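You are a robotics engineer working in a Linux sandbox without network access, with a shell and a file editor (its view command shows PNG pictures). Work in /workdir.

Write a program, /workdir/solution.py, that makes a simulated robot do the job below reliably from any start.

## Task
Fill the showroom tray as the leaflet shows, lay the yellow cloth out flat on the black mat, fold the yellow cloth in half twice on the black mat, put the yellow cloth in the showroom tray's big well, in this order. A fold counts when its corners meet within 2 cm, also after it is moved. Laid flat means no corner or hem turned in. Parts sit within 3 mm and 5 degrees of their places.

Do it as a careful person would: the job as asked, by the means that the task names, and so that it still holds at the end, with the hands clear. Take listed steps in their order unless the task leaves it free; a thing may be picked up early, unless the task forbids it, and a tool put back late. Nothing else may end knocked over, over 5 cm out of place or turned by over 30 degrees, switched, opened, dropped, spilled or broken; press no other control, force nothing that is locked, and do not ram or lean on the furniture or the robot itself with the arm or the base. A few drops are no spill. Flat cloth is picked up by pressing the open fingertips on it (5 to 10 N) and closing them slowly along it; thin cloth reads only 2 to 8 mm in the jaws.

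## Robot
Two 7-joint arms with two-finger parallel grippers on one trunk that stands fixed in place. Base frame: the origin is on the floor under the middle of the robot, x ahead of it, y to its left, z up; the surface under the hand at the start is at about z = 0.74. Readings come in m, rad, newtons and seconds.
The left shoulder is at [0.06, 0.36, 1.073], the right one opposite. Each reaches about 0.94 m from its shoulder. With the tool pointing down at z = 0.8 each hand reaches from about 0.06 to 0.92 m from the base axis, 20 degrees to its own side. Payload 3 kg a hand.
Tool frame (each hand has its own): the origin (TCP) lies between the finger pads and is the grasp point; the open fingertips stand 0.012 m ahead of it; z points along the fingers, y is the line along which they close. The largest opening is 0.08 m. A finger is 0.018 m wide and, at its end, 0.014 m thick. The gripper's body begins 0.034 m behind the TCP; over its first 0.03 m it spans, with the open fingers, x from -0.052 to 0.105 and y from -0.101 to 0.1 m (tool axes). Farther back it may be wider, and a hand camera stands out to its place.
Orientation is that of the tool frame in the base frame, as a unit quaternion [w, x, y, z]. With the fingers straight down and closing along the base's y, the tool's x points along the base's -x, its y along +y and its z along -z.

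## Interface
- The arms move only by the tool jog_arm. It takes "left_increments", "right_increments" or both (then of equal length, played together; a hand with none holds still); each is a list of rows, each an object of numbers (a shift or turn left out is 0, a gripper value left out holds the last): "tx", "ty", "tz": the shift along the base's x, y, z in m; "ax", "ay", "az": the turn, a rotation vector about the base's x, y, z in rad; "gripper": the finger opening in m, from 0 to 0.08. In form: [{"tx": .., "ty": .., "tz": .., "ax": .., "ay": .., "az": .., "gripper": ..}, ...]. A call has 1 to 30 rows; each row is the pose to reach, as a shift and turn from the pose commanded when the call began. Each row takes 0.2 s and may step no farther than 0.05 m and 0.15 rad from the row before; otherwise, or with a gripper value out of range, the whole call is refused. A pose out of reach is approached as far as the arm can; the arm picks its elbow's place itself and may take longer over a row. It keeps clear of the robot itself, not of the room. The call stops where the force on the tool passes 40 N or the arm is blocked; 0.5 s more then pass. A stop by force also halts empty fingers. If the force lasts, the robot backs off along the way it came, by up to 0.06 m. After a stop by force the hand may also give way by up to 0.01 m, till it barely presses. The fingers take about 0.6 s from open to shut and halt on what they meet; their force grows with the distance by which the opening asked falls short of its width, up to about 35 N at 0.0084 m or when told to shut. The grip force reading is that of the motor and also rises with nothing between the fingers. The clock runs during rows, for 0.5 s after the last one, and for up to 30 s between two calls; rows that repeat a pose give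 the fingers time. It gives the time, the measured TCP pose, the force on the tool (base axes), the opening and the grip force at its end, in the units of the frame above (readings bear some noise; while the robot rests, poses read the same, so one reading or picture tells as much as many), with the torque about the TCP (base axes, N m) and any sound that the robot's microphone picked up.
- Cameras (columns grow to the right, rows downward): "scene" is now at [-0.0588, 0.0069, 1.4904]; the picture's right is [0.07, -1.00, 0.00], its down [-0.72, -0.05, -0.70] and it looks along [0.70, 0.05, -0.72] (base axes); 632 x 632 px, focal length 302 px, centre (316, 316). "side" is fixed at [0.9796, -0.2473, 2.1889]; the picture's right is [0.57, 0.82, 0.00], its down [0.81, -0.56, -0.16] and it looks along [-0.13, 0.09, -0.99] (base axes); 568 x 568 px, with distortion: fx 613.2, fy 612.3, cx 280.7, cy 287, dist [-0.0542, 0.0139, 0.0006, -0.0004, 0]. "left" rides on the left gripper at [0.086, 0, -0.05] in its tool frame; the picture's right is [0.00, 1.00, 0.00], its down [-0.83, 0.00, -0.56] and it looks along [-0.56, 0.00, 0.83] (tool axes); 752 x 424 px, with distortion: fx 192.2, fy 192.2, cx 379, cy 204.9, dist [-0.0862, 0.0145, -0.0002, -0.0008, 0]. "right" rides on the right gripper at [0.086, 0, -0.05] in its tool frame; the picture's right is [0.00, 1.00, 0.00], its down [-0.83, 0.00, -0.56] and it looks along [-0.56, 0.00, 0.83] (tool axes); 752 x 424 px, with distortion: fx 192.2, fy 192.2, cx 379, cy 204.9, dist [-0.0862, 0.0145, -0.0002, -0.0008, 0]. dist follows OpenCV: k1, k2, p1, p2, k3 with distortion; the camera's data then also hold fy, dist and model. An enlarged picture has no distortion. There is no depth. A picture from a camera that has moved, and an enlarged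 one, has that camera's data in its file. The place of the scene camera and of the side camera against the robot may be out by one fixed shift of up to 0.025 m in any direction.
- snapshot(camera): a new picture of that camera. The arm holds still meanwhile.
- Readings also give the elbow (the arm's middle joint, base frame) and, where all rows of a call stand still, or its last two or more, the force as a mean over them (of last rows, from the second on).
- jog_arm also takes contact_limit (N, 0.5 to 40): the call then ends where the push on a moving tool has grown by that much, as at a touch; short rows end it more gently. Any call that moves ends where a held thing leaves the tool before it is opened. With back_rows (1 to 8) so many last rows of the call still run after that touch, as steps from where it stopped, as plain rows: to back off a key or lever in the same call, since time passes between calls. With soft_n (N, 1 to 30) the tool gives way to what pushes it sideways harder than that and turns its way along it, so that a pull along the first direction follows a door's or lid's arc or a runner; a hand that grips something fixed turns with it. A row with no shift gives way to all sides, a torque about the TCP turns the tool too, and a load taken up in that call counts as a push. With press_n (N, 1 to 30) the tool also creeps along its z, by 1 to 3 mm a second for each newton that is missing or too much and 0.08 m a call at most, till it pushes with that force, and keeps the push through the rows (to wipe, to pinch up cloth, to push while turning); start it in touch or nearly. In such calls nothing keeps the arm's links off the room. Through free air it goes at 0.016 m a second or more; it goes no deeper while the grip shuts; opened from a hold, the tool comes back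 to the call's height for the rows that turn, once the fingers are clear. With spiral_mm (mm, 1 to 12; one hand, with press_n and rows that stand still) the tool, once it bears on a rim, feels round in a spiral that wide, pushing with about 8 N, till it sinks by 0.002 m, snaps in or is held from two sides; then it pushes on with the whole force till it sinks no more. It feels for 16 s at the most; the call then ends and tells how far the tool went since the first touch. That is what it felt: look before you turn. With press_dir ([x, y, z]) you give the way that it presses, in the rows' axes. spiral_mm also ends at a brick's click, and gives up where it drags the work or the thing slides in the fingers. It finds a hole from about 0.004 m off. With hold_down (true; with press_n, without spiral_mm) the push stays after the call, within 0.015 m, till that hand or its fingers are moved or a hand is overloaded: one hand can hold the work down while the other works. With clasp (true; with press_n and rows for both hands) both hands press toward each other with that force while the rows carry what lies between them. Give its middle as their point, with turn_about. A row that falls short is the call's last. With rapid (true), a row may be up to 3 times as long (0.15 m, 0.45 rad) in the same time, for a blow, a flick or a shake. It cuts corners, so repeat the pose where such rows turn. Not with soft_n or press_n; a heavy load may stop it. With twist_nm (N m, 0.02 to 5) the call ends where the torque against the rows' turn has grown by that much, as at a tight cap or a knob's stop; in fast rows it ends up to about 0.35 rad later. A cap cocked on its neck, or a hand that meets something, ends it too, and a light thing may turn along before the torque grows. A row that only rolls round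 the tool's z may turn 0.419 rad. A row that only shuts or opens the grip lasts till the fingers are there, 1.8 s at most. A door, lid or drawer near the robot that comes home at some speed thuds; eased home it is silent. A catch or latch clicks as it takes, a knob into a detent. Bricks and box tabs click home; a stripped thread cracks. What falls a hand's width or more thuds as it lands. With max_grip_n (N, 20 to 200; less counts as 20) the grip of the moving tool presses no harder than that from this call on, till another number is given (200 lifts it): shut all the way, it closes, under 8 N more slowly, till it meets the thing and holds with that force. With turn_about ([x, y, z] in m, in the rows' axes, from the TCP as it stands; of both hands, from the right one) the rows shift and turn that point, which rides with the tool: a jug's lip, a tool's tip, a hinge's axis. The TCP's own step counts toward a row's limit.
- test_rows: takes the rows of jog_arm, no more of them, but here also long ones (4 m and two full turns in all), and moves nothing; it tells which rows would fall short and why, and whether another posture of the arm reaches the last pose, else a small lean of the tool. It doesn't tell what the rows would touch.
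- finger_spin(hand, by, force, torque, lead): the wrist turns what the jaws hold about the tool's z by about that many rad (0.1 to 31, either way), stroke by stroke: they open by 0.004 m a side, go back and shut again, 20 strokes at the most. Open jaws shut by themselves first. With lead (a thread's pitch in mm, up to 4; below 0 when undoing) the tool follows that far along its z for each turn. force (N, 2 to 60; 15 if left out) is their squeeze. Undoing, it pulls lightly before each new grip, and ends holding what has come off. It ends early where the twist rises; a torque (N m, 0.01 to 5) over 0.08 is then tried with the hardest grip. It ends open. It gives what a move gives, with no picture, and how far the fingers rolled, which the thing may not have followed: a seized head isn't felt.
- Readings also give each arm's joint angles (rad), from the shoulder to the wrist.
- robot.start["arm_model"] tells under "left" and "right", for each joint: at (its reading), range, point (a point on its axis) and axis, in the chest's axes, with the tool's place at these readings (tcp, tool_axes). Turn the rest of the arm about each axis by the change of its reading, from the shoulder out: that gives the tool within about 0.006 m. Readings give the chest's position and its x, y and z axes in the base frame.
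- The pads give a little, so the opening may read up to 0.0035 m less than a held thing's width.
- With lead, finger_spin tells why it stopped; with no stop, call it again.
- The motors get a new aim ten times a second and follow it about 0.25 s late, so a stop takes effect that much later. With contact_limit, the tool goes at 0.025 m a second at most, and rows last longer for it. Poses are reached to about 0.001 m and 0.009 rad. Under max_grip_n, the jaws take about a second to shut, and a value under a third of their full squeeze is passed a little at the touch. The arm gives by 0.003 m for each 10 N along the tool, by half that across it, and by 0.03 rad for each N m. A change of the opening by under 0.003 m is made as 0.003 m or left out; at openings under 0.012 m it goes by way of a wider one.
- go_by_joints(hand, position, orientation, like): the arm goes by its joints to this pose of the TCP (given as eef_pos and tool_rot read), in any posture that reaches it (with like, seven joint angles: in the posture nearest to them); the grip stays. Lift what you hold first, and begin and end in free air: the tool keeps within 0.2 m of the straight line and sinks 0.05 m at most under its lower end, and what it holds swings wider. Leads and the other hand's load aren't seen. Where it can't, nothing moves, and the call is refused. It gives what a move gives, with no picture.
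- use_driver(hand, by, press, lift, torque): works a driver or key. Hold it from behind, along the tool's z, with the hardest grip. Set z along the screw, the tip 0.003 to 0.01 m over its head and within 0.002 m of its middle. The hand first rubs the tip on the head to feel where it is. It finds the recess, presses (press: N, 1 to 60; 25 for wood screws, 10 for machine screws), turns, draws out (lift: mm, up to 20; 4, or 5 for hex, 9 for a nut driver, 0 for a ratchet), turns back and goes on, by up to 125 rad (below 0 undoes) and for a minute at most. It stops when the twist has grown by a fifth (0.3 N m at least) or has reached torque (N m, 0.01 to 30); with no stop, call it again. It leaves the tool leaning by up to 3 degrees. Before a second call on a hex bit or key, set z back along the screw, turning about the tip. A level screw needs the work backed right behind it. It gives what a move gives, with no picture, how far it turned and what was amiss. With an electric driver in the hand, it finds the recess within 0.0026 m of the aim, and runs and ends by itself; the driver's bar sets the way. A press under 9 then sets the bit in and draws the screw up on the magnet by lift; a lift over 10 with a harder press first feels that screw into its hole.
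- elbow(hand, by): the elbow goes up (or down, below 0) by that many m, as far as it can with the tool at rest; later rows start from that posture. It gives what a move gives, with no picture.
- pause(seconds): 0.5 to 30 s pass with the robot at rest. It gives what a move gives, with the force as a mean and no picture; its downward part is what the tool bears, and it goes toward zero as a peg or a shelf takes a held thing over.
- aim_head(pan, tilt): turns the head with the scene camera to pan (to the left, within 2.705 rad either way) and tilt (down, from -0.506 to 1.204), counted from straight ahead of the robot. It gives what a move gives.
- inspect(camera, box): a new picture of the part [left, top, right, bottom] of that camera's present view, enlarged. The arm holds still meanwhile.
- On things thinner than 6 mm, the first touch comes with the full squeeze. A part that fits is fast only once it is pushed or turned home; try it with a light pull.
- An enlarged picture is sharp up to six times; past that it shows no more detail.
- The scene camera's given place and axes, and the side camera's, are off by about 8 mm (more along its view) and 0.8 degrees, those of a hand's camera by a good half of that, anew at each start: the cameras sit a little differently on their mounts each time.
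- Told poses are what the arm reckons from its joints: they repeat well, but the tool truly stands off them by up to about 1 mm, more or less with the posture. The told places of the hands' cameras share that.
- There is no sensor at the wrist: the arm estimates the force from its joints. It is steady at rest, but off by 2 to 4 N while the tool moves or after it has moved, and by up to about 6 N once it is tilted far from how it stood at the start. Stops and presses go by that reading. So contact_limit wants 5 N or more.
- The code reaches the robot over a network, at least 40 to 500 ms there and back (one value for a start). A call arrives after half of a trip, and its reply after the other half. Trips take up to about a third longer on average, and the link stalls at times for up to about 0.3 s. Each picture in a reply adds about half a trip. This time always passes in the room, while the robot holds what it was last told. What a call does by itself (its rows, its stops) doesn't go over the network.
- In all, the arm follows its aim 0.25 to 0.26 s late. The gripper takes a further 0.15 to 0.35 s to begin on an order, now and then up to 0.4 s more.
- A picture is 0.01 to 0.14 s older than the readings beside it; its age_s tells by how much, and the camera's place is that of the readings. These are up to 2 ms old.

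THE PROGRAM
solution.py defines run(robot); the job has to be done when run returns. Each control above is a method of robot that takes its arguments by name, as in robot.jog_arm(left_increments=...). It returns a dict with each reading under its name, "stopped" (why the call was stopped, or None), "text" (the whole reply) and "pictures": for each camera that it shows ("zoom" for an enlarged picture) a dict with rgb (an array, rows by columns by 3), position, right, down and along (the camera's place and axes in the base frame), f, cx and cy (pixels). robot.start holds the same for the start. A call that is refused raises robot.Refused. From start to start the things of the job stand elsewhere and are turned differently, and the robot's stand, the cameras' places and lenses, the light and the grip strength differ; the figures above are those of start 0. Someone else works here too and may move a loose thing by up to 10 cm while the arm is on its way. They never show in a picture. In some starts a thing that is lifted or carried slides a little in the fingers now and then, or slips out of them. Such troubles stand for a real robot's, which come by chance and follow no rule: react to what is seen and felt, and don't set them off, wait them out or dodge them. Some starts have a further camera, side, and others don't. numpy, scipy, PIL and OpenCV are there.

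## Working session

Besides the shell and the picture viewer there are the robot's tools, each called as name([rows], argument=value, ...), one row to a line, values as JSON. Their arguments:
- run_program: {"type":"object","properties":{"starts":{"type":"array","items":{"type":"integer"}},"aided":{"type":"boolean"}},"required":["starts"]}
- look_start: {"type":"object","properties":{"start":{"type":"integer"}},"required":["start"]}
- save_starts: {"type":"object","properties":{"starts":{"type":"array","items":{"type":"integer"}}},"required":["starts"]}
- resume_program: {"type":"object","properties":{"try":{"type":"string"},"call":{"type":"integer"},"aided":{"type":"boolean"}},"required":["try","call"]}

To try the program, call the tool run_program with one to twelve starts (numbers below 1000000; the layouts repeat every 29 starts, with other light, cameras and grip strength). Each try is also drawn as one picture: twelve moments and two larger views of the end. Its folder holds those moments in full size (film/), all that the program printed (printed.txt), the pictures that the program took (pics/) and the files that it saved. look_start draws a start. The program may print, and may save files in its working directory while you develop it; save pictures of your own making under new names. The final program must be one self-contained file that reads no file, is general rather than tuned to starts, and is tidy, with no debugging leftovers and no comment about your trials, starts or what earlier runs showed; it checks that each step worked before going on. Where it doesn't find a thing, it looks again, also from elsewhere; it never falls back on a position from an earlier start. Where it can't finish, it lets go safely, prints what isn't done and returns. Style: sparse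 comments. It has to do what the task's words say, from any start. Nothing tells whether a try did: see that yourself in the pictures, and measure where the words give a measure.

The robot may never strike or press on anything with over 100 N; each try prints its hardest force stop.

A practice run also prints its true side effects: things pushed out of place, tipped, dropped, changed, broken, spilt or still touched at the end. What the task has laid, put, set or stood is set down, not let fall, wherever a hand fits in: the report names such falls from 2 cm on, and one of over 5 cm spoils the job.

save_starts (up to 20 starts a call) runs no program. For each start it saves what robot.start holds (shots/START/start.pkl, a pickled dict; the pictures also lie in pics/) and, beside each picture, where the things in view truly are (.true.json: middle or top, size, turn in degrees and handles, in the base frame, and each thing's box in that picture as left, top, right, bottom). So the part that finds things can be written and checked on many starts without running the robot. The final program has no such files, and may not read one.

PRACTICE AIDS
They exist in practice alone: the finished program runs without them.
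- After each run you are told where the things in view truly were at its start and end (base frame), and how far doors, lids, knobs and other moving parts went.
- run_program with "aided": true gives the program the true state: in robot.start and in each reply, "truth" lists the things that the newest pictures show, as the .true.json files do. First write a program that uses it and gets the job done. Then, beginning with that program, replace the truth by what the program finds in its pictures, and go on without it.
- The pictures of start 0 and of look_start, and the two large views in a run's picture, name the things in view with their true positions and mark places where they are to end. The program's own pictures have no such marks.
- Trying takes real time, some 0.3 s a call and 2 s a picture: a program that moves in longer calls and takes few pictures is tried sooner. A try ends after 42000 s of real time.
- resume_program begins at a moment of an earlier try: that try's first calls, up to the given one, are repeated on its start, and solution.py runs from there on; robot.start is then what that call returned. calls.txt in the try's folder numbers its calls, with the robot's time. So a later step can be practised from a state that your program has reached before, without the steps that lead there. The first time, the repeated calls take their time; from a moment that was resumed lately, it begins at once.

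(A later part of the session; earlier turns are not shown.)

View /workdir/tmp/m1.png

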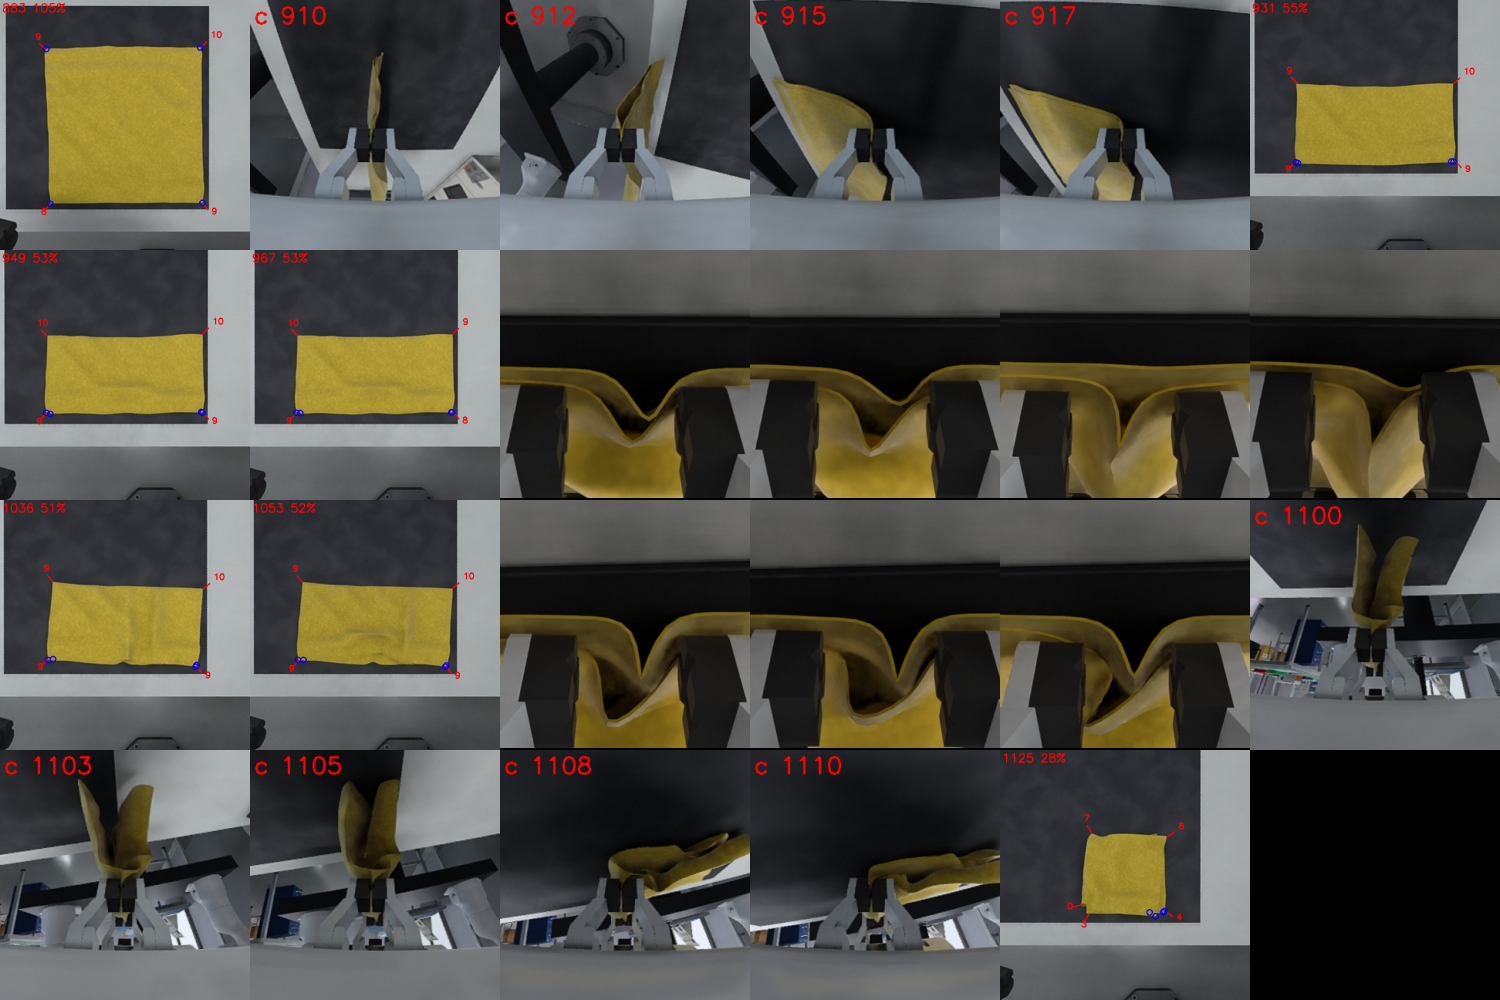

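```bash
cd /workdir && cat src/e_cloth.py
```

```text
# ---------------------------------------------------------------- seeing the cloth

SIDE, CELL, FRINGE = 0.27, 0.001, 0.002
AHEAD, LEFT = np.eye(2)
Tip = collections.namedtuple('Tip', 'pos inward merit index')


class Outline:
    """The rim of the yellow area that a view shows at this height, anticlockwise in steps of a millimetre.

    Its corners are the outermost points near right, far right, far left and near left.
    """

    def __init__(self, view, z, middle):
        grid = mesh(middle - 0.33, middle + 0.33, CELL)
        pixels = view.project(np.dstack([grid, np.full(grid.shape[:2], z)]))
        shown = view.sees(pixels, 1) & (sample(hand_mask(view), pixels) == 0)
        mask = ((sample(tint(view, 'yellow'), pixels) > 0.5) & shown).astype(np.uint8)
        mask = cv2.morphologyEx(mask, cv2.MORPH_CLOSE, np.ones((3, 3), np.uint8))
        rims = cv2.findContours(mask, cv2.RETR_EXTERNAL, cv2.CHAIN_APPROX_NONE)[0]
        rim = max(rims, key=cv2.contourArea, default=np.zeros((1, 1, 2), np.int32))
        self.z, self.area = z, cv2.contourArea(rim) * CELL ** 2
        self.found = self.area > 0.004
        if not self.found:
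            return
        self.middle = grid[cv2.drawContours(0 * mask, [rim], 0, 1, cv2.FILLED) > 0].mean(0)
        self.whole = ndimage.binary_erosion(shown, iterations=3)[rim[:, 0, 1], rim[:, 0, 0]].mean() > 0.98
        loop = grid[rim[:, 0, 1], rim[:, 0, 0]][np.arange(-1, len(rim))]
        run = np.r_[0, np.cumsum(np.linalg.norm(np.diff(ndimage.gaussian_filter1d(loop, 1, axis=0), axis=0), axis=1))]
        self.points = np.stack([np.interp(np.arange(0, run[-1], CELL), run, loop[:, k]) for k in range(2)], -1)
        self.tips = [self.tip(view, k) for k in self.bends()]
        axis = along(wrap(math.radians(cv2.minAreaRect((self.points / CELL).astype(np.float32))[2]), QUARTER))
        self.corners = np.array([self.points[np.argmax(self.points @ (ahead * axis + left * perp(axis)))]
                                 for ahead, left in ((-1, -1), (1, -1), (1, 1), (-1, 1))])
        hems = np.roll(self.corners, -1, axis=0) - self.corners
        depth = np.min([(self.points - a) @ perp(unit(hem)) for a, hem in zip(self.corners, hems)], axis=0)
        self.sides, self.dent, self.bulge = np.linalg.norm(hems, axis=1), depth.max(), -depth.min()
        self.diagonals = np.linalg.norm(self.corners[:2] - self.corners[2:], axis=1)
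        self.across = unit(hems[1] - hems[3])
        self.ahead = -perp(self.across)

    def stretch(self, first, last):
        return self.points[np.arange(first, last + 1) % len(self.points)]

    def bends(self):
        back, ahead = (np.roll(self.points, n, axis=0) - self.points for n in (14, -14))
        turn = np.arctan2(ahead[:, 0] * back[:, 1] - ahead[:, 1] * back[:, 0], -(ahead * back).sum(1))
        return np.flatnonzero((turn > 0.5) & (turn == ndimage.maximum_filter1d(turn, 25, mode='wrap')))

    def tip(self, view, k):
        """A bend of the rim, with a merit that tells how much it looks like one of the cloth's own corners."""
        sides, rough = [], 0.0
        for points in (self.stretch(k + 3, k + 28), self.stretch(k - 28, k - 3)):
            _, spread, axes = np.linalg.svd(points - points.mean(0))
            sides.append(axes[0] * np.sign(axes[0] @ (points.mean(0) - self.points[k])))
            rough += spread[1] / 5
        blunt = math.acos(np.clip(sides[0] @ sides[1], -1, 1)) - QUARTER
        patch = self.points[k] + lattice(*[np.linspace(0.006, 0.036, 11)] * 2) @ np.array(sides)
        light = sample(cv2.blur(view.rgb[..., 0], (3, 3)), view.project(np.c_[patch, np.full(len(patch), self.z)]))
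        shade = light.std() / max(light.mean(), 1)
        merit = math.exp(-(blunt / (0.5 if blunt > 0 else 1.0)) ** 2 - (rough / 0.004) ** 2 - (shade / 0.12) ** 2)
        return Tip(self.points[k], unit(sides[0] + sides[1]), merit, k)

    def edge_point(self, direction, start=None):
        """Where a line from the middle leaves the cloth in this direction."""
        offsets = self.points - (self.middle if start is None else start)
        return self.points[np.argmax(offsets @ direction - 30 * np.abs(offsets @ perp(direction)))] - FRINGE * direction


def front_edge(view, mat, table):
    """How far ahead the table begins: at the first big change of colour on this side of the mat."""
    grid = mesh(mat.pos[:2] - [MAT.half[0] + 0.15, 0.15], mat.pos[:2] + [-MAT.half[0] - 0.012, 0.15], 0.002)[::-1]
    pixels = view.project(np.dstack([grid, np.full(grid.shape[:2], table)]))
    colours = sample(view.rgb, pixels).astype(float)
    clear = view.sees(pixels, 1) & (sample(hand_mask(view), pixels) == 0) & (sample(tint(view, 'yellow'), pixels) < 0.1)
    clear &= clear[:5].all(0)
    change = np.linalg.norm(colours - np.median(colours[:5], axis=0), axis=-1)
    steps = np.flatnonzero((((change > 35) & clear).sum(1) > 0.6 * clear.sum(1)) & (clear.sum(1) > 15))
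    return [grid[step, 0, 0] for step in steps[:1]]


# ---------------------------------------------------------------- handling the cloth

# ways down for laying folded cloth: distance from the end, rise over the mat, speed
ON_MAT = (0.175, 0.14, 0.1), (0.135, 0.115, 0.08), (0.03, 0.022, 0.1), (0, 0.009, 0.06)
IN_WELL = (0.18, 0.2, 0.12), (0.175, 0.17, 0.06), (0.13, 0.14, 0.06), (0.025, 0.04, 0.08), (0, 0.018, 0.06)
OVERHANG = 0.028  # of the packet over the table's edge
SPRING = 0.006  # by which a hem that was drawn back returns


class Hands:
    """Moves with cloth in the fingers. A grip is the fingertips' offset from the held middle, and the hand's angles."""

    def __init__(self, room):
        self.room, self.rig = room, room.rig
        self.surface, self.push = room.mat.pos[2], 0
        self.bench = np.array([room.mat.pos[0] - 0.05, max(0.03, room.tray.pos[1] + 0.27)])

    def toe(self, arm, spot, yaw, pitches):
        """The pose with the fingertips' lowest edge on this spot, at the first of these pitches in reach."""
        for pitch in pitches:
            toe = tool_rot([yaw, pitch, 0]) @ [-0.009 * np.sign(pitch), 0, TIP]
            pose = arm.unwrap(np.r_[at(spot, self.surface + 0.001) - toe, yaw, pitch, 0])
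            if min(arm.slack([pose, raised(pose, 0.05)])) > 0.008:
                return pose
        return None

    def held(self, grips, middle, rise, tilt=0 * UP):
        """Poses for these grips; a hand leans toward its shoulder as far as it must to get there."""
        poses = {}
        for arm, (offset, angles) in grips.items():
            point, axis = at(middle + offset, self.surface + rise), at(perp(along(arm.azimuth(middle + offset))), 0)
            for lean in np.arange(0, 0.31 + min(3 * rise, 0.4), 0.05):
                rot = rot_vec(-lean * axis) @ rot_vec(tilt) @ tool_rot(angles)
                poses[arm] = np.r_[point - TIP * rot[:, 2], tool_angles(rot, angles[0])]
                if arm.slack(poses[arm]) > 0.015:
                    break
        return poses

    def fits(self, poses):
        return all(pose is not None and arm.slack(pose) > 0.005 and
                   min(self.room.gaps(arm, raised(pose, 0.004), 0.04, self.room.parts).values()) > 0
                   for arm, pose in poses.items())

    def grips(self, arms):
        """The held middle and the grips, as the hands stand."""
        tips = {arm: (arm.pos + TIP * arm.rot[:, 2])[:2] for arm in arms}
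        middle = np.mean(list(tips.values()), axis=0)
        return middle, {arm: (tips[arm] - middle, arm.angles.copy()) for arm in arms}

    @staticmethod
    def turned(grips, by):
        return {arm: (rot_z(by)[:2, :2] @ offset, angles + [by, 0, 0]) for arm, (offset, angles) in grips.items()}

    def rise(self, arms, by=0.1):
        return self.rig.go({arm: [raised(arm.pose, min(by, 0.02)), raised(arm.pose, by)] for arm in arms}, speed=0.1)

    def withdraw(self):
        """Bring both hands up and well apart."""
        rig = self.rig
        low = [arm for arm in rig.arms if arm.pos[2] < self.surface + 0.1]
        if low:
            self.rise(low)
        line = (rig.left.pos - rig.right.pos)[:2]
        if line[1] < 0.3:
            rig.go({arm: [arm.pose + np.r_[arm.side * (0.02 * unit(line) + aside * LEFT), aside / 5, 0, 0, 0] for aside in (0, 0.12)]
                    for arm in rig.arms})

    def approach(self, poses, opening):
        """Bring the open hands over these poses; tell whether they got there."""
        room, rig = self.room, self.rig
        self.withdraw()
        for arm in rig.arms:
            if arm not in poses:
                room.park(arm)
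        for arm, pose in poses.items():
            apart = at(arm.side * 0.12 * LEFT * (len(poses) - 1), 0.13)
            if not room.travel(arm, pose + np.r_[apart, 0, 0, 0], opening):
                return False
        return rig.go({arm: [raised(pose, 0.06)] for arm, pose in poses.items()}, opening=opening)

    def land(self, poses, force):
        """Press the fingertips down with this force, over and above what the arms read in free air."""
        if not self.rig.go({arm: [raised(pose, 0.006)] for arm, pose in poses.items()}, speed=0.07):
            return False
        self.push = force + float(np.clip(max(arm.read('ft_force')[2] for arm in poses), 0, 5))
        for _ in range(3):
            self.press(poses, [next(iter(poses)).opening] * 5)
            note('landed', self.push, poses)
            if min(arm.read('ft_force')[2] for arm in poses) > self.push - 2.5:
                break
        return not self.rig.last['stopped']

    def press(self, arms, openings, drift=0 * AHEAD):
        """Take the pressing fingers through these openings; the hand drifts in step with them."""
        rows = {}
        for arm in arms:
            rows[arm] = [dict(zip(('gripper', 'tx', 'ty'), map(float, np.r_[w, drift * (w - arm.opening)])))
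                         for w in openings]
            arm.opening = float(openings[-1])
        return self.rig.jog(rows, press_n=self.push, press_dir=[0, 0, -1], max_grip_n=200)

    def rub(self, arm, *shifts, speed=0.03):
        """Move the landed fingertips along, pressing."""
        return arm.go(*[arm.pose + np.r_[shift, 0, 0, 0, 0] for shift in shifts], speed=speed, press_n=self.push, press_dir=[0, 0, -1])

    def shut(self, arms):
        """Close the landed fingers slowly, and lift them clear."""
        if self.press(arms, np.r_[np.arange(next(iter(arms)).opening, 0, -0.005)[1:], 0, 0, 0])['stopped']:
            self.press(arms, [0] * 4)
        self.rise(arms, 0.012)
        note('pinched', *[arm.width for arm in arms])

    def pinch(self, poses, toward=None):
        """Gather the top layer between the fingertips; a hand that misses tries again, a little toward that point."""
        empty, opening = poses, 0.04
        if not self.approach(poses, opening):
            return False
        for force in (5.5, 7.5, 9):
            if not self.land(empty, force):
                break
            self.shut(empty)
            empty = {arm: pose if toward is None else pose + np.r_[0.012 * unit(toward - pose[:2]), 0, 0, 0, 0]
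                     for arm, pose in empty.items() if not self.holds(arm)}
            if not empty:
                return True
            for arm in empty:
                arm.grip(opening)
        self.let_go(poses)
        return False

    @staticmethod
    def holds(arm):
        return 0.0008 < arm.width < 0.02

    def let_go(self, arms):
        openings = {arm: np.maximum((0.012, 0.02, 0.025, 0.025, 0.025), arm.opening) for arm in arms}
        self.rig.jog({arm: [{'gripper': float(w)} for w in openings[arm]] for arm in arms})
        for arm in arms:
            arm.opening = float(openings[arm][-1])
        self.rise(arms, 0.05)
        self.rig.go({arm: [raised(arm.pose, 0.05)] for arm in arms}, speed=0.05, opening=0.08)

    def carry(self, grips, *place, **options):
        """Take the held cloth to this middle, rise and tilt; if that fails, put it down."""
        poses = self.held(grips, *place)
        for _ in range(3):
            self.rig.go({arm: [pose] for arm, pose in poses.items()}, **options)
            if not all(map(self.holds, grips)):
                break
            if 'contact_limit' in options or all(norm(arm.pos - pose[:3]) < 0.015 for arm, pose in poses.items()):
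                return True
            if not any(arm.lost for arm in grips):
                break
        note('carry failed', self.rig.last['stopped'], *[arm.width for arm in grips])
        self.put_down(list(grips))
        return False

    def put_down(self, arms):
        """Feel the way down to the free part of the table with whatever is still held, and let go."""
        if any(map(self.holds, arms)):
            middle = self.grips(arms)[0]
            shift, drop = np.maximum(self.bench - middle, (-1, 0)), self.surface + 0.05 - min(arm.pos[2] for arm in arms)
            lift = (0.25 + drop) * (self.room.off_tray(middle) < 0.05)
            for step in (at(0 * shift, lift), at(shift + 0.04 * AHEAD, 0), at(-0.12 * AHEAD, drop - lift)):
                self.rig.go({arm: [arm.pose + np.r_[step, 0, 0, 0]] for arm in arms}, speed=0.05, contact_limit=12)
        self.let_go(arms)

    def lay(self, grips, end, way, length, tilt):
        """Lay the hanging cloth out behind the hands, which go that way to the end."""
        tilt = tilt * at(perp(way), 0)
        return self.carry(grips, end - (length + 0.04) * way, length + 0.01, tilt, speed=0.15) and \
            self.carry(grips, end - 0.04 * way, 0.022, tilt / (1 + (length > 0.2)), speed=0.11) and \
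            self.carry(grips, end, 0.009, tilt * (length < 0.2), speed=0.06)

    def lay_folded(self, grips, end, way, slope):
        """Lay the doubled cloth out behind the hands, which come down this slope."""
        return all(self.carry(grips, end - back * way, rise, 0.2 * at(perp(way), 0), speed=speed) for back, rise, speed in slope)

    def slide(self, spot, shift):
        """Draw the cloth along under the open fingertips."""
        for pitch, arm, turn in itertools.product((0, 0.15, 0.3, 0.45, 0.6), self.rig.arms, (0, math.pi)):
            start, end = (self.toe(arm, p, heading(shift) + turn, [pitch]) for p in (spot, spot + shift + 0.008 * unit(shift)))
            if self.fits({arm: start}) and self.fits({arm: end}) and abs(start[3] - end[3]) < 1:
                if not (self.approach({arm: start}, 0.07) and self.land({arm: start}, 4.5)):
                    return False
                self.rub(arm, shift + 0.008 * unit(shift), shift, speed=0.05)
                return self.rise([arm], 0.06)
        return False


class Folder(Hands):
    def __init__(self, room):
        super().__init__(room)
        self.where, self.home = room.mat.pos[:2], room.mat.pos[:2] - [0.03, 0.033]
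        self.rucks, self.missed, self.areas = [], [], []
        self.folds = self.moves = 0
        self.over_edge = self.laid = self.folded = False
< truncated lines 282-356 >
....bench - spots.mean(0)
            shifts = [size * unit(toward) for size in np.r_[0, np.arange(0.04, norm(toward) + 0.04, 0.03)]]
            shift = next((shift for shift in shifts if self.stance(spots + 0.7 * shift)), None)
            if shift is not None:
                options.append((merit - 0.5 * (1 + self.moves) ** 2 * shift.any(), spots, way, shift))
        return max(options, key=lambda option: option[0], default=None)

    def spread(self, cloth):
        """Take two tips, pull the cloth taut between them and lay it out."""
        rig, arms, choice = self.rig, self.rig.arms, self.choose(cloth)
        if choice is None or len(self.areas) > 1 and max(self.areas[-2:] + [cloth.area]) < 0.5 * SIDE ** 2:
            return self.fetch(cloth)
        merit, spots, way, shift = choice
        note('pair', round(merit, 2), *spots, way, shift)
        if shift.any():
            return self.move(cloth, shift)
        if not self.pinch(self.stance(spots), toward=cloth.middle):
            return self.missed.extend(spots)
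        middle, grips = self.grips(arms)

        def apart(width, spacing):
            return {arm: (arm.side * spacing / 2 * LEFT, np.array([arm.side * QUARTER, -0.3 * (width < 0.19), 0]))
                    for arm in arms}

        width = 2 * norm(grips[rig.left][0]) - 0.003
        self.areas.append(cloth.area)
        self.where, self.rucks, self.missed, self.moves = self.bench, [], [], 0
        if not (self.carry(grips, middle, 0.12, speed=0.15) and self.carry(apart(width, width), self.bench, 0.3) and
                self.carry(apart(width, 0.36), self.bench, 0.3, speed=0.025, contact_limit=5)):
            return None
        width = 2 * norm(self.grips(arms)[1][rig.left][0]) - 0.008
        length, area = self.hanging(self.bench, 0.3)
        note('taut', round(width, 3), round(length, 3), round(area / SIDE ** 2, 2))
        grips = apart(width, width)
        # Held by a whole hem, it is let go over the table's edge, where the pinched rucks fall open.
        self.over_edge = not self.over_edge and way < 0 and 0.2 < width < SIDE and area > 0.68 * SIDE ** 2 and length > 0.19
        if self.over_edge:
            end, way, tilt = np.array([self.room.front - 0.03, self.home[1]]), -AHEAD, 0.6
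        else:
            ends = [np.array([self.room.front + ahead, self.bench[1] + max(0, width / 2 - 0.13)]) for ahead in np.arange(0.3, 0.23, -0.01)]
            end, way, tilt = next((end for end in ends if self.fits(self.held(grips, end, 0.009))), ends[-1]), AHEAD, 0
            self.rucks = [end + offset for offset, _ in grips.values()]
        self.where = end - 0.11 * way
        if self.lay(grips, end, way, np.clip(length, 0.21, 0.25), tilt):
            self.let_go(arms)
        return None

    def smooth(self, cloth):
        """Stroke a curled corner out while the other hand holds the cloth down."""
        curled = np.argmin(np.linalg.norm(cloth.corners - cloth.middle, axis=1))
        way = unit(cloth.middle - cloth.corners[curled - 2])
        order, stroke = 1 if way[1] < 0 else -1, np.r_[0.075 * way, 0, 0, 0, 0]
        holder, hand = self.rig.arms[::order]
        poses = self.stance((cloth.middle + np.outer((0.005, 0.125), way))[::order])
        if poses is None or not self.fits({hand: poses[hand] + stroke}):
            return self.spread(cloth)
        self.over_edge = False
        if self.approach(poses, 0) and self.land({holder: poses[holder]}, 11):
            self.rig.jog({holder: [{'tx': 0.0}] * 2}, press_n=self.push, press_dir=[0, 0, -1], hold_down=True)
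            if self.land({hand: poses[hand]}, 3):
                self.rub(hand, stroke[:2])
        for arm in (hand, holder):
            self.rise([arm], 0.04)
        return None

    def move(self, cloth, shift):
        """Draw the whole cloth along by its leading side."""
        self.moves += 1
        if self.moves < 6 and self.slide(cloth.edge_point(unit(shift)) - 0.025 * unit(shift), shift):
            self.where, self.rucks = cloth.middle + shift, [ruck + shift for ruck in self.rucks]
        else:
            self.fetch(cloth)

    def fetch(self, cloth):
        """Lift the cloth by one tip, so that its folds fall open, and lay it out where both hands get at it."""
        tips = [(tip.merit, tip.pos + 0.026 * tip.inward) for tip in cloth.tips] + [(0, cloth.middle)]
        tips.sort(key=lambda tip: sum(norm(tip[1] - other) < 0.03 for other in self.missed) - tip[0])
        arms = self.rig.arms[::1 if cloth.middle[1] > self.bench[1] - 0.08 else -1]
        for (_, spot), arm, turn in itertools.product(tips, arms, (0, 0.8, 1.6, 2.4)):
            square = heading(spot - cloth.middle) + turn
            pose = self.toe(arm, spot, square, (0, 0.3, 0.6))
            if pose is not None:
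                pose[2] += self.room.floor(spot) - self.room.table
            if self.fits({arm: pose}):
                break
        else:
            raise Trouble('the cloth is out of reach')
        note('fetch', arm.name, spot)
        if not self.pinch({arm: pose}, toward=cloth.middle):
            return self.missed.append(spot)
        middle, grips = self.grips([arm])
        end = np.array([self.room.front + 0.13, self.bench[1] + 0.185 + 0.035 * arm.side])
        upright = {arm: (0 * end, arm.angles * [1, 0, 0])}
        upright[arm][1][0] = arm.azimuth(end) + arm.side * np.clip(arm.side * (arm.angles[0] - arm.azimuth(middle)), 1, 4)
        self.where, self.rucks, self.missed, self.areas, self.moves = end - 0.18 * LEFT, [end], [], [], 0
        if self.carry(grips, middle, 0.2, speed=0.12) and self.carry(grips, end - 0.37 * LEFT, 0.38, speed=0.15) and \
                self.lay(upright, end, LEFT, 0.33, 0):
            self.let_go([arm])
        return None

    # -- folding

    def fold_once(self, cloth):
        """Lift the flat cloth by the middles of its side hems, and lay it down doubled."""
        across, poses = cloth.across, {}
        for arm, middle in zip(self.rig.arms, (cloth.corners[2:].mean(0), cloth.corners[:2].mean(0))):
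            spot = cloth.edge_point(arm.side * across, middle) - arm.side * 0.008 * across
            spot += perp(across) * ((middle - spot) @ perp(across))
            poses[arm] = self.toe(arm, spot, heading(arm.side * across), (0, -0.15, -0.3, -0.35))
        if not self.fits(poses):
            return self.move(cloth, self.home - 0.025 * AHEAD - cloth.middle)
        if not self.pinch(poses):
            return None
        middle, grips = self.grips(poses)
        end = np.array([self.room.mat.pos[0] - MAT.half[0] + SIDE / 2 + 0.006, self.home[1]])
        square = {arm: (arm.side * norm(offset) * LEFT, np.array([arm.side * QUARTER, angles[1], 0]))
                  for arm, (offset, angles) in grips.items()}
        self.folds, self.moves, self.where = 1, 0, end - 0.06 * AHEAD
        self.over_edge = self.laid = self.folded = False
        if self.carry(grips, middle, 0.145, speed=0.12) and self.lay(square, end, AHEAD, SIDE / 2, 0.3):
            self.let_go(poses)
        return None

    def peel(self, cloth, middle):
        """Lay the strip's lower hem bare: one fingertip draws the upper one back while the other holds the cloth down."""
        arm, ahead, bare = self.rig.left, cloth.ahead, 0
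        for _ in range(3):
            hem, draw = cloth.edge_point(-ahead, middle), 0.012 - bare + SPRING
            poses = {arm: self.toe(arm, hem + (0.043 + bare) * ahead, heading(ahead) + QUARTER, (0,))}
            if bare > 0.008 or not (self.fits(poses) and self.approach(poses, 0.052) and self.land(poses, 4.5)):
                break
            self.press(poses, 0.052 - draw * np.array([0.25, 0.5, 0.75, 1, 1, 1]), -ahead / 2)
            cloth = self.look()
            bare = max(0, 0.012 - (cloth.edge_point(-ahead, middle) - hem) @ ahead)
            note('bare', round(bare * 1000, 1))
        return cloth

    def take_hem(self, poses, hem, ahead):
        """Pinch with both hands, as soon as the half closed right one is seen to arch the lower hem up."""
        right = self.rig.right
        line = np.array([at(hem + inside * ahead, self.surface + 0.001) for inside in np.arange(-0.004, 0.01, 0.001)])
        for shift in (0, -0.003, 0.003, -0.0055) * self.approach(poses, 0.04):
            if not self.land({**poses, right: poses[right] + np.r_[shift * ahead, 0, 0, 0, 0]}, 5.5):
                break
            self.press(poses, (0.035, 0.03, 0.025, 0.025))
            view = right.camera.zoom(cube(line.mean(0), 0.02))
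            lying = sample(tint(view, 'yellow'), view.project(line)).mean()
            note('under', view, lying)
            if lying < 0.12:
                self.shut(poses)
                break
            self.press(poses, (0.03, 0.035, 0.04, 0.04))
            self.rise(poses, 0.008)
        return all(map(self.holds, poses))

    def fold_again(self, cloth):
        """Lift the strip by the middles of its fold and of its lower hem, and lay it down doubled."""
        left, right = self.rig.arms
        middle, ahead, yaw = cloth.corners.mean(0) - 0.0035 * cloth.across, cloth.ahead, heading(cloth.ahead)
        cloth = self.peel(cloth, middle)
        hem, fold = cloth.edge_point(-ahead, middle), cloth.edge_point(ahead, middle)
        for skew, pitch in ((0, -0.3), (0, -0.5), (0, -0.6), (0.15, -0.6)):
            poses = {left: self.toe(left, fold - 0.004 * ahead, yaw, (-0.3, -0.15)),
                     right: self.toe(right, hem + 0.01 * skew * ahead, yaw + math.pi + skew, [pitch])}
            if self.fits(poses):
                break
        self.moves += 1
        if self.moves > 2 or not self.fits(poses):
            self.folds = self.moves = 0
            return
        if self.take_hem(poses, hem, ahead):
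            middle, grips = self.grips(poses)
            end = np.maximum(self.room.mat.pos[:2] - MAT.half[:2] + [SIDE / 4 + 0.012, SIDE / 2 + 0.006], 0.25)
            self.folds, self.moves, self.where = 2, 0, end - 0.06 * LEFT
            if not (self.carry(grips, middle, 0.145, speed=0.1) and self.lay_folded(self.turned(grips, -yaw), end, LEFT, ON_MAT)):
                return
        self.let_go(poses)

    def shove(self, cloth, by):
        """Push the packet toward the table's edge by its folds."""
        arm = self.rig.left
        poses = {arm: self.toe(arm, cloth.edge_point(cloth.ahead) + 0.02 * cloth.ahead, heading(cloth.ahead) + math.pi, (0, -0.15))}
        if self.fits(poses) and self.approach(poses, 0.08) and self.land(poses, 4):
            start = raised(arm.pose, 0.0015)
            arm.go(start, start - np.r_[by + 0.011, np.zeros(5)], speed=0.03)
            note('shoved', self)
            arm.go(arm.pose + [0.01, 0, 0.002, 0, 0, 0], speed=0.03)
            self.where = cloth.middle - by * AHEAD

    def stow(self, cloth):
        """Take the packet by its four corners where they overhang, and lay it out in the big well."""
        room, arm, tray = self.room, self.rig.right, self.room.tray
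        corner, inward = cloth.corners[0], unit(cloth.ahead + cloth.across)
        angles = np.array([heading(inward) - QUARTER, 0, 0.9])
        spot = corner + inward * (room.front - 0.009 * inward[1] - corner[0]) / inward[0]
        pose = np.r_[at(spot, room.table + 0.006) - TIP * tool_rot(angles)[:, 2], angles]
        back = pose - np.r_[0.035 * inward, 0, 0, 0, 0]
        room.park(self.rig.left)
        if not room.travel(arm, raised(back, 0.14) * [1, 1, 1, 1, 0, 0], 0.08):
            return
        if arm.go(raised(back, 0.12)) and arm.go(back, speed=0.08) and arm.go(pose, speed=0.04, contact_limit=10):
            note('open', self)
            self.rig.jog({arm: [{'gripper': float(w)} for w in np.r_[np.arange(0.07, 0, -0.0075), 0, 0, 0]]}, max_grip_n=200)
            arm.opening = 0
        note('clamped', arm.width)
        if not self.holds(arm):
            arm.grip(0.08)
            arm.go(back, raised(back, 0.12), speed=0.08)
            return
        middle, grips = self.grips([arm])
        way = along(tray.yaw + QUARTER / 2)
        upright = {arm: (0 * way, np.array([heading(way) - QUARTER, 0, 0]))}
        self.where = tray.pos[:2]
        if self.carry(grips, middle + 0.01 * inward, 0.05, speed=0.05) and \
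                self.carry(upright, middle + 0.1 * inward, 0.2, speed=0.07) and \
                self.lay_folded(upright, tray.pos[:2] + 0.062 * way, way, IN_WELL):
            self.let_go([arm])

    # -- the whole

    @staticmethod
    def measures(cloth, depth, width, short, long, flaw):
        """Whether the cloth lies as a neat rectangle of this size, square to the robot."""
        off = cloth.sides - [depth, width, depth, width]
        return -short < off.min() and off.max() < long and cloth.dent < flaw and cloth.bulge < 0.02 and \
            abs(heading(cloth.corners[1] - cloth.corners[0])) < 0.3

    def flat(self, cloth):
        return self.measures(cloth, SIDE, SIDE, 0.012, 0.02, 0.008) and cloth.diagonals.min() > 0.372 and cloth.area > SIDE ** 2

    def on_mat(self, cloth):
        return self.room.off_mat(cloth.points).max() < 0.008 * bool(self.folds)

    def in_well(self, cloth):
        tray = self.room.tray
        return rim_distance((cloth.points - tray.pos[:2]) @ tray.rot[:2, :2], (0.087, 0.089), 0).max() < 0.006

    def finish(self):
        for _ in range(100):
            cloth = self.look()
            if self.folds == 2 and self.measures(cloth, SIDE / 2, SIDE / 2, 0.025, 0.025, 0.03):
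                if self.in_well(cloth):
                    return
                self.folded = self.folded or self.on_mat(cloth)
                if self.folded and self.moves < 5 and self.room.off_mat(cloth.middle) < 0.03:
                    overhang = self.room.front - cloth.corners[0, 0]
                    self.moves += 1
                    if overhang > OVERHANG - 0.01:
                        self.stow(cloth)
                    else:
                        self.shove(cloth, OVERHANG - overhang)
                    continue
            if self.folds and self.measures(cloth, SIDE / 2, SIDE, 0.015, 0.015, 0.015) and self.on_mat(cloth):
                self.fold_again(cloth)
                continue
            self.folds, self.laid = 0, self.flat(cloth) and (self.laid or self.on_mat(cloth))
            if self.room.off_tray(cloth.points).min() < 0:
                self.fetch(cloth)
            elif cloth.points[:, 0].min() < self.room.front + 0.004:
                self.move(cloth, max(0.06, self.home[0] + SIDE / 2 - cloth.edge_point(AHEAD)[0]) * AHEAD)
            elif self.over_edge and cloth.area > 0.95 * SIDE ** 2 and cloth.diagonals.min() < 0.372:
                self.smooth(cloth)
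            elif not self.flat(cloth):
                self.spread(cloth)
            elif not self.laid:
                self.move(cloth, self.home - cloth.middle)
            else:
                self.fold_once(cloth)
        raise Trouble('the cloth would not come right')
```

```bash
cd /workdir && cat dev/u.py; cat dev/m_cloth.py; cat dev/mk.sh; cat dev/r.sh; cat dev/k2.py; cat src/f_main.py
```

```text
def trace(tag, F, cam=None):
    arm = F.rig.right
    v = cam.snap() if cam else F.rig.head.zoom(cube(at(F.grips([a for a in F.rig.arms if a.opening < 0.05] or [arm])[0], 0.81), [0.08, 0.12, 0.09]))
    im = v.rgb[..., ::-1].copy()
    if cam: im = im[100:, 214:538].copy()
    cv2.putText(im, '%s %.0f' % (tag, SPY[0].t), (5, 30), 0, 1.0, (0, 0, 255), 2); SHOTS.append(im); sheet()
    print('%.0f' % SPY[0].t, '  ', tag, np.round(SPY[0].own() * 1000).astype(int).tolist(), 'max', gaps4().max(), [a.width for a in F.rig.arms])
_carry = Folder.carry
def _carry2(self, grips, *a, **k):
    r = _carry(self, grips, *a, **k); trace('c', self, self.rig.right.camera if len(grips) == 1 else self.rig.left.camera); return r
Folder.carry = _carry2
def _no(self, *a): raise Trouble('undone')
Folder.spread = Folder.fetch = _no
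def job(robot):
    room = resumed(robot, 125); F = Folder(room); F.where = F.home; LIMIT[0] = 7
    F.finish(); return 'done'
def run(robot): guarded(robot, job)

def gaps4():
    c = SPY[0].own(); return np.round([norm(c[i] - c[j]) * 1000 for i, j in ((0, 1), (1, 2), (2, 3), (3, 0), (0, 2), (1, 3))]).astype(int)
_note = note
def note(tag, *a):
    if tag == 'look':
        o, F = a; c = SPY[0].cloth
        print('%.0f' % SPY[0].t, 'LOOK f%d' % F.folds, '%.0f%%' % (o.area / 0.000729), 'at', np.round(o.middle * 1000).astype(int), 'sides', np.round(o.sides * 1000).astype(int), 'diag', np.round(np.linalg.norm(o.corners[:2] - o.corners[2:], axis=1) * 1000).astype(int), 'dent %.0f bulge %.0f' % (o.dent * 1000, o.bulge * 1000), '| open', c['lies_open'], 'gaps', gaps4(), 'top', c['top_z'], *([np.round(SPY[0].own() * 1000).astype(int).tolist()] if F.folds else []))
        top('%d' % SPY[0].t, o); STUCK.append(SPY[0].t)
        if len(STUCK) > 3 and STUCK[-1] == STUCK[-3]: raise Trouble('stuck')
        if len(STUCK) >= LIMIT[0]: raise Trouble('limit')
    elif tag == 'hanging':
        SHOTS.append(a[0].rgb[..., ::-1].copy()); sheet()
    elif tag == 'under':
        SHOTS.append(a[0].rgb[:, 164:588, ::-1].copy()); sheet(); print('    under %.2f' % a[1], gaps4())
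    elif tag in ('shoved', 'open'):
        if 'trace' in globals(): trace(tag, a[0], a[0].rig.left.camera if tag == 'shoved' else a[0].rig.right.camera)
    elif tag == 'landed':
        LAND.append('%.0f:' % a[0] + ','.join('%.1f/%.1f' % (arm.read('ft_force')[2], 1000 * (arm.pos[2] - p[2])) for arm, p in a[1].items()))
    elif tag == 'pinched':
        print('    pinched', *a, '|', *LAND); LAND.clear()
    else: _note(tag, *a)
def wrapped(name):
    plain = getattr(Folder, name)
    def f(self, *a, **k):
        print('%.0f' % SPY[0].t, ' >', name, *[np.round(x, 3) for x in a if isinstance(x, np.ndarray)]); r = plain(self, *a, **k)
        if STOP and name == STOP[0]: self.look(); raise Trouble('stop')
        return r
    setattr(Folder, name, f)
LAND = []; LIMIT = [32]; STOP = []; STUCK = []
for _n in ('spread', 'smooth', 'move', 'fetch', 'fold_once', 'fold_again', 'shove', 'stow'): wrapped(_n)
#!/bin/bash
cd /workdir; cat src/*.py dev/dbg.py dev/hooks.py dev/bases_data.py dev/res.py $(for j in $@; do echo dev/$j.py; done) > solution.py; python3 -m py_compile solution.py; date
#!/bin/bash
cd /workdir; date; r=$(ls -d runs/* | tail -1); echo $r; grep -v 'as much as was asked' $r/log.txt | cut -c1-420; tail -n 1 $r/calls.txt; cp $r/sheet.png tmp/m1.png

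def job(robot):
    rig = Rig(robot); room = Room(rig); fill_tray(room)
    print('%.0f' % SPY[0].t, 'TRAY FILLED')
    pickle.dump(dict(start={k: robot.start[k] for k in ('arm_model', 'chest position')}, cams={c.name: (c.mount.tolist(), c.gain.tolist()) for c in (rig.head, rig.left.camera, rig.right.camera)},
                     well=room.tray.pos.tolist(), leaflet=[v.tolist() for v in room.leaflet]), open('base.pkl', 'wb'))
    F = Folder(room)
    try: F.finish()
    finally: print('front', room.front, 'mat', room.mat.pos)
    clear_hands(room); return 'done'
def run(robot): guarded(robot, job)


# ---------------------------------------------------------------- the job

def fill_tray(room):
    room.find_tray()
    room.find_leaflet()
    missing = room.survey(STOCK)
    if missing:
        raise Trouble('not all parts were found')
    room.calibrate()
    room.find_mat()
    Filler(room).fill()


def fold_cloth(room):
    Folder(room).finish()


def clear_hands(room):
    """Set down whatever is still held, and take both hands up and away."""
    for arm in room.rig.arms:
        if arm.opening == 0:
            arm.go(level(arm.pose, room.table + TIP), speed=0.025, contact_limit=7)
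            arm.grip(min(arm.width + 0.012, 0.08))
        if arm.pos[2] < room.table + 0.15:
            arm.go(level(arm.pose, room.table + 0.16), speed=0.1)
    for arm in room.rig.arms * bool(room.tray):
        room.park(arm)


def run(robot):
    room = Room(Rig(robot))
    left = ['fill the showroom tray', 'lay the cloth flat, fold it twice and put it in the big well']
    try:
        for step in (fill_tray, fold_cloth):
            step(room)
            left.pop(0)
    except (Trouble, robot.Refused) as trouble:
        print(f"Not done: {'; '.join(left)} ({trouble})")
    clear_hands(room)
```

```bash
cd /workdir && sed -n 276,360p src/e_cloth.py; ls runs/ | tail -5; ls runs/070*/ ; ls runs/070*/pics | tail -30
```

```text
        super().__init__(room)
        self.where, self.home = room.mat.pos[:2], room.mat.pos[:2] - [0.03, 0.033]
        self.rucks, self.missed, self.areas = [], [], []
        self.folds = self.moves = 0
        self.over_edge = self.laid = self.folded = False
        self.chance = np.random.default_rng(0)

    # -- looking

    def view_of(self, spot):
        """A picture from straight above, clear of the fingers."""
        room, rig = self.room, self.rig
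        arm = rig.left if spot[1] > room.tray.pos[1] + 0.2 else rig.right
        self.withdraw()
        room.park(rig.other(arm))
        yaw = arm.azimuth(spot)
        eye = at(spot - 0.1 * along(yaw), self.surface + 0.35)
        room.travel(arm, np.r_[eye - tool_rot([yaw, 0.6, 0]) @ LENS_PLACE, yaw, 0.6, 0], 0.08)
        return arm.camera.zoom(cube(at(spot, self.surface), [0.24, 0.24, 0]))

    def look(self):
        room = self.room
        for self.where in (self.where, room.mat.pos[:2], self.bench, room.tray.pos[:2]):
            for _ in range(3):
                view = self.view_of(self.where)
                cloth = Outline(view, room.floor(self.where) + 0.004, self.where)
                room.fronts += front_edge(view, room.mat, room.table)
                if not cloth.found:
                    break
                off, self.where = norm(cloth.middle - self.where), cloth.middle
                if cloth.whole and off < 0.1:
                    break
            if cloth.found:
                note('look', cloth, self)
                return cloth
        raise Trouble('the cloth was not found')

    def hanging(self, middle, rise):
        """The length and the area of the cloth as it hangs from the hands, seen from the head."""
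        points = lattice([middle[0]], middle[1] + np.arange(-0.2, 0.2, 0.004), self.surface + np.arange(rise, 0, -0.004))
        view = self.rig.head.zoom(points)
        mask = sample(tint(view, 'yellow'), view.project(points)).reshape(100, -1) > 0.5
        note('hanging', view)
        return 0.004 * np.sum(mask.sum(0) > 10), 0.004 ** 2 * mask.sum()

    # -- laying it flat

    def pairs(self, cloth):
        """Ways to take two tips of the cloth: (merit, spots for the left and the right hand, side that they lie on)."""
        for a, b in itertools.permutations(cloth.tips, 2):
            line, span = unit(a.pos - b.pos), norm(a.pos - b.pos)
            way = np.sign((cloth.middle - a.pos) @ perp(line))
            spots = np.array([tip.pos + 0.024 * tip.inward + 0.008 * way * perp(line) for tip in (a, b)])
            if norm(spots[0] - spots[1]) < 0.095 or abs(wrap(heading(spots[0] - spots[1]) - 1.75)) > 1.15:
                continue
            first, last = (a.index, b.index)[::-int(way)]
            between = cloth.stretch(first, last + len(cloth.points) * (last < first))
            notch = np.max((between - a.pos) @ perp(line) * way)
            spoilt = sum(norm(spot - other) < 0.035 for spot in spots for other in self.rucks + self.missed)
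            hem = math.exp(-((len(between) * CELL - SIDE) / 0.035) ** 2) * (cloth.area > 0.4 * SIDE ** 2)
            merit = a.merit + b.merit + (1 + hem) * math.sqrt(a.merit * b.merit) + min(span, SIDE) + 0.5 * hem - \
                25 * notch - 0.5 * (way > 0) - 0.4 * spoilt - 3 * (span > 0.3 and cloth.area > 0.7 * SIDE ** 2)
            yield merit + self.chance.normal(0, 0.2 * (len(self.areas) > 4)), spots, way

    def stance(self, spots):
        """Poses of both hands on these spots, back to back, if there are any."""
        line = spots[0] - spots[1]
        for skew in (0, -0.25, 0.25, -0.5, 0.5, -0.7):
            yaw, room = heading(line) + skew, norm(line) * math.cos(skew)
            poses = {arm: self.toe(arm, spot, yaw + math.pi * (arm.side < 0), (0, -0.15, -0.3)[2 * (room < 0.19):])
                     for arm, spot in zip(self.rig.arms, spots)}
            if room > 0.094 and abs(wrap(yaw - 1.75)) < 1 and self.fits(poses):
                return poses
        return None

    def choose(self, cloth):
        """The best pair of tips, with the shift that first brings it within reach."""
        options = []
        for merit, spots, way in sorted(self.pairs(cloth), key=lambda pair: -pair[0])[:8]:
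            toward = self.bench - spots.mean(0)
            shifts = [size * unit(toward) for size in np.r_[0, np.arange(0.04, norm(toward) + 0.04, 0.03)]]
            shift = next((shift for shift in shifts if self.stance(spots + 0.7 * shift)), None)
            if shift is not None:
                options.append((merit - 0.5 * (1 + self.moves) ** 2 * shift.any(), spots, way, shift))
        return max(options, key=lambda option: option[0], default=None)
066_start125
067_start125
068_start125
069_start125
070_start125
calls.txt
film
film.png
log.txt
pics
printed.txt
sheet.png
solution.py
views.pkl
555_zoom.json
555_zoom.png
561_zoom.json
561_zoom.png
567_zoom.json
567_zoom.png
574_zoom.json
574_zoom.png
584_zoom.json
584_zoom.png
592_zoom.json
592_zoom.png
599_zoom.json
599_zoom.png
605_zoom.json
605_zoom.png
611_zoom.json
611_zoom.png
616_left.json
616_left.png
618_left.json
618_left.png
620_left.json
620_left.png
622_left.json
622_left.png
624_left.json
624_left.png
631_zoom.json
631_zoom.png
```

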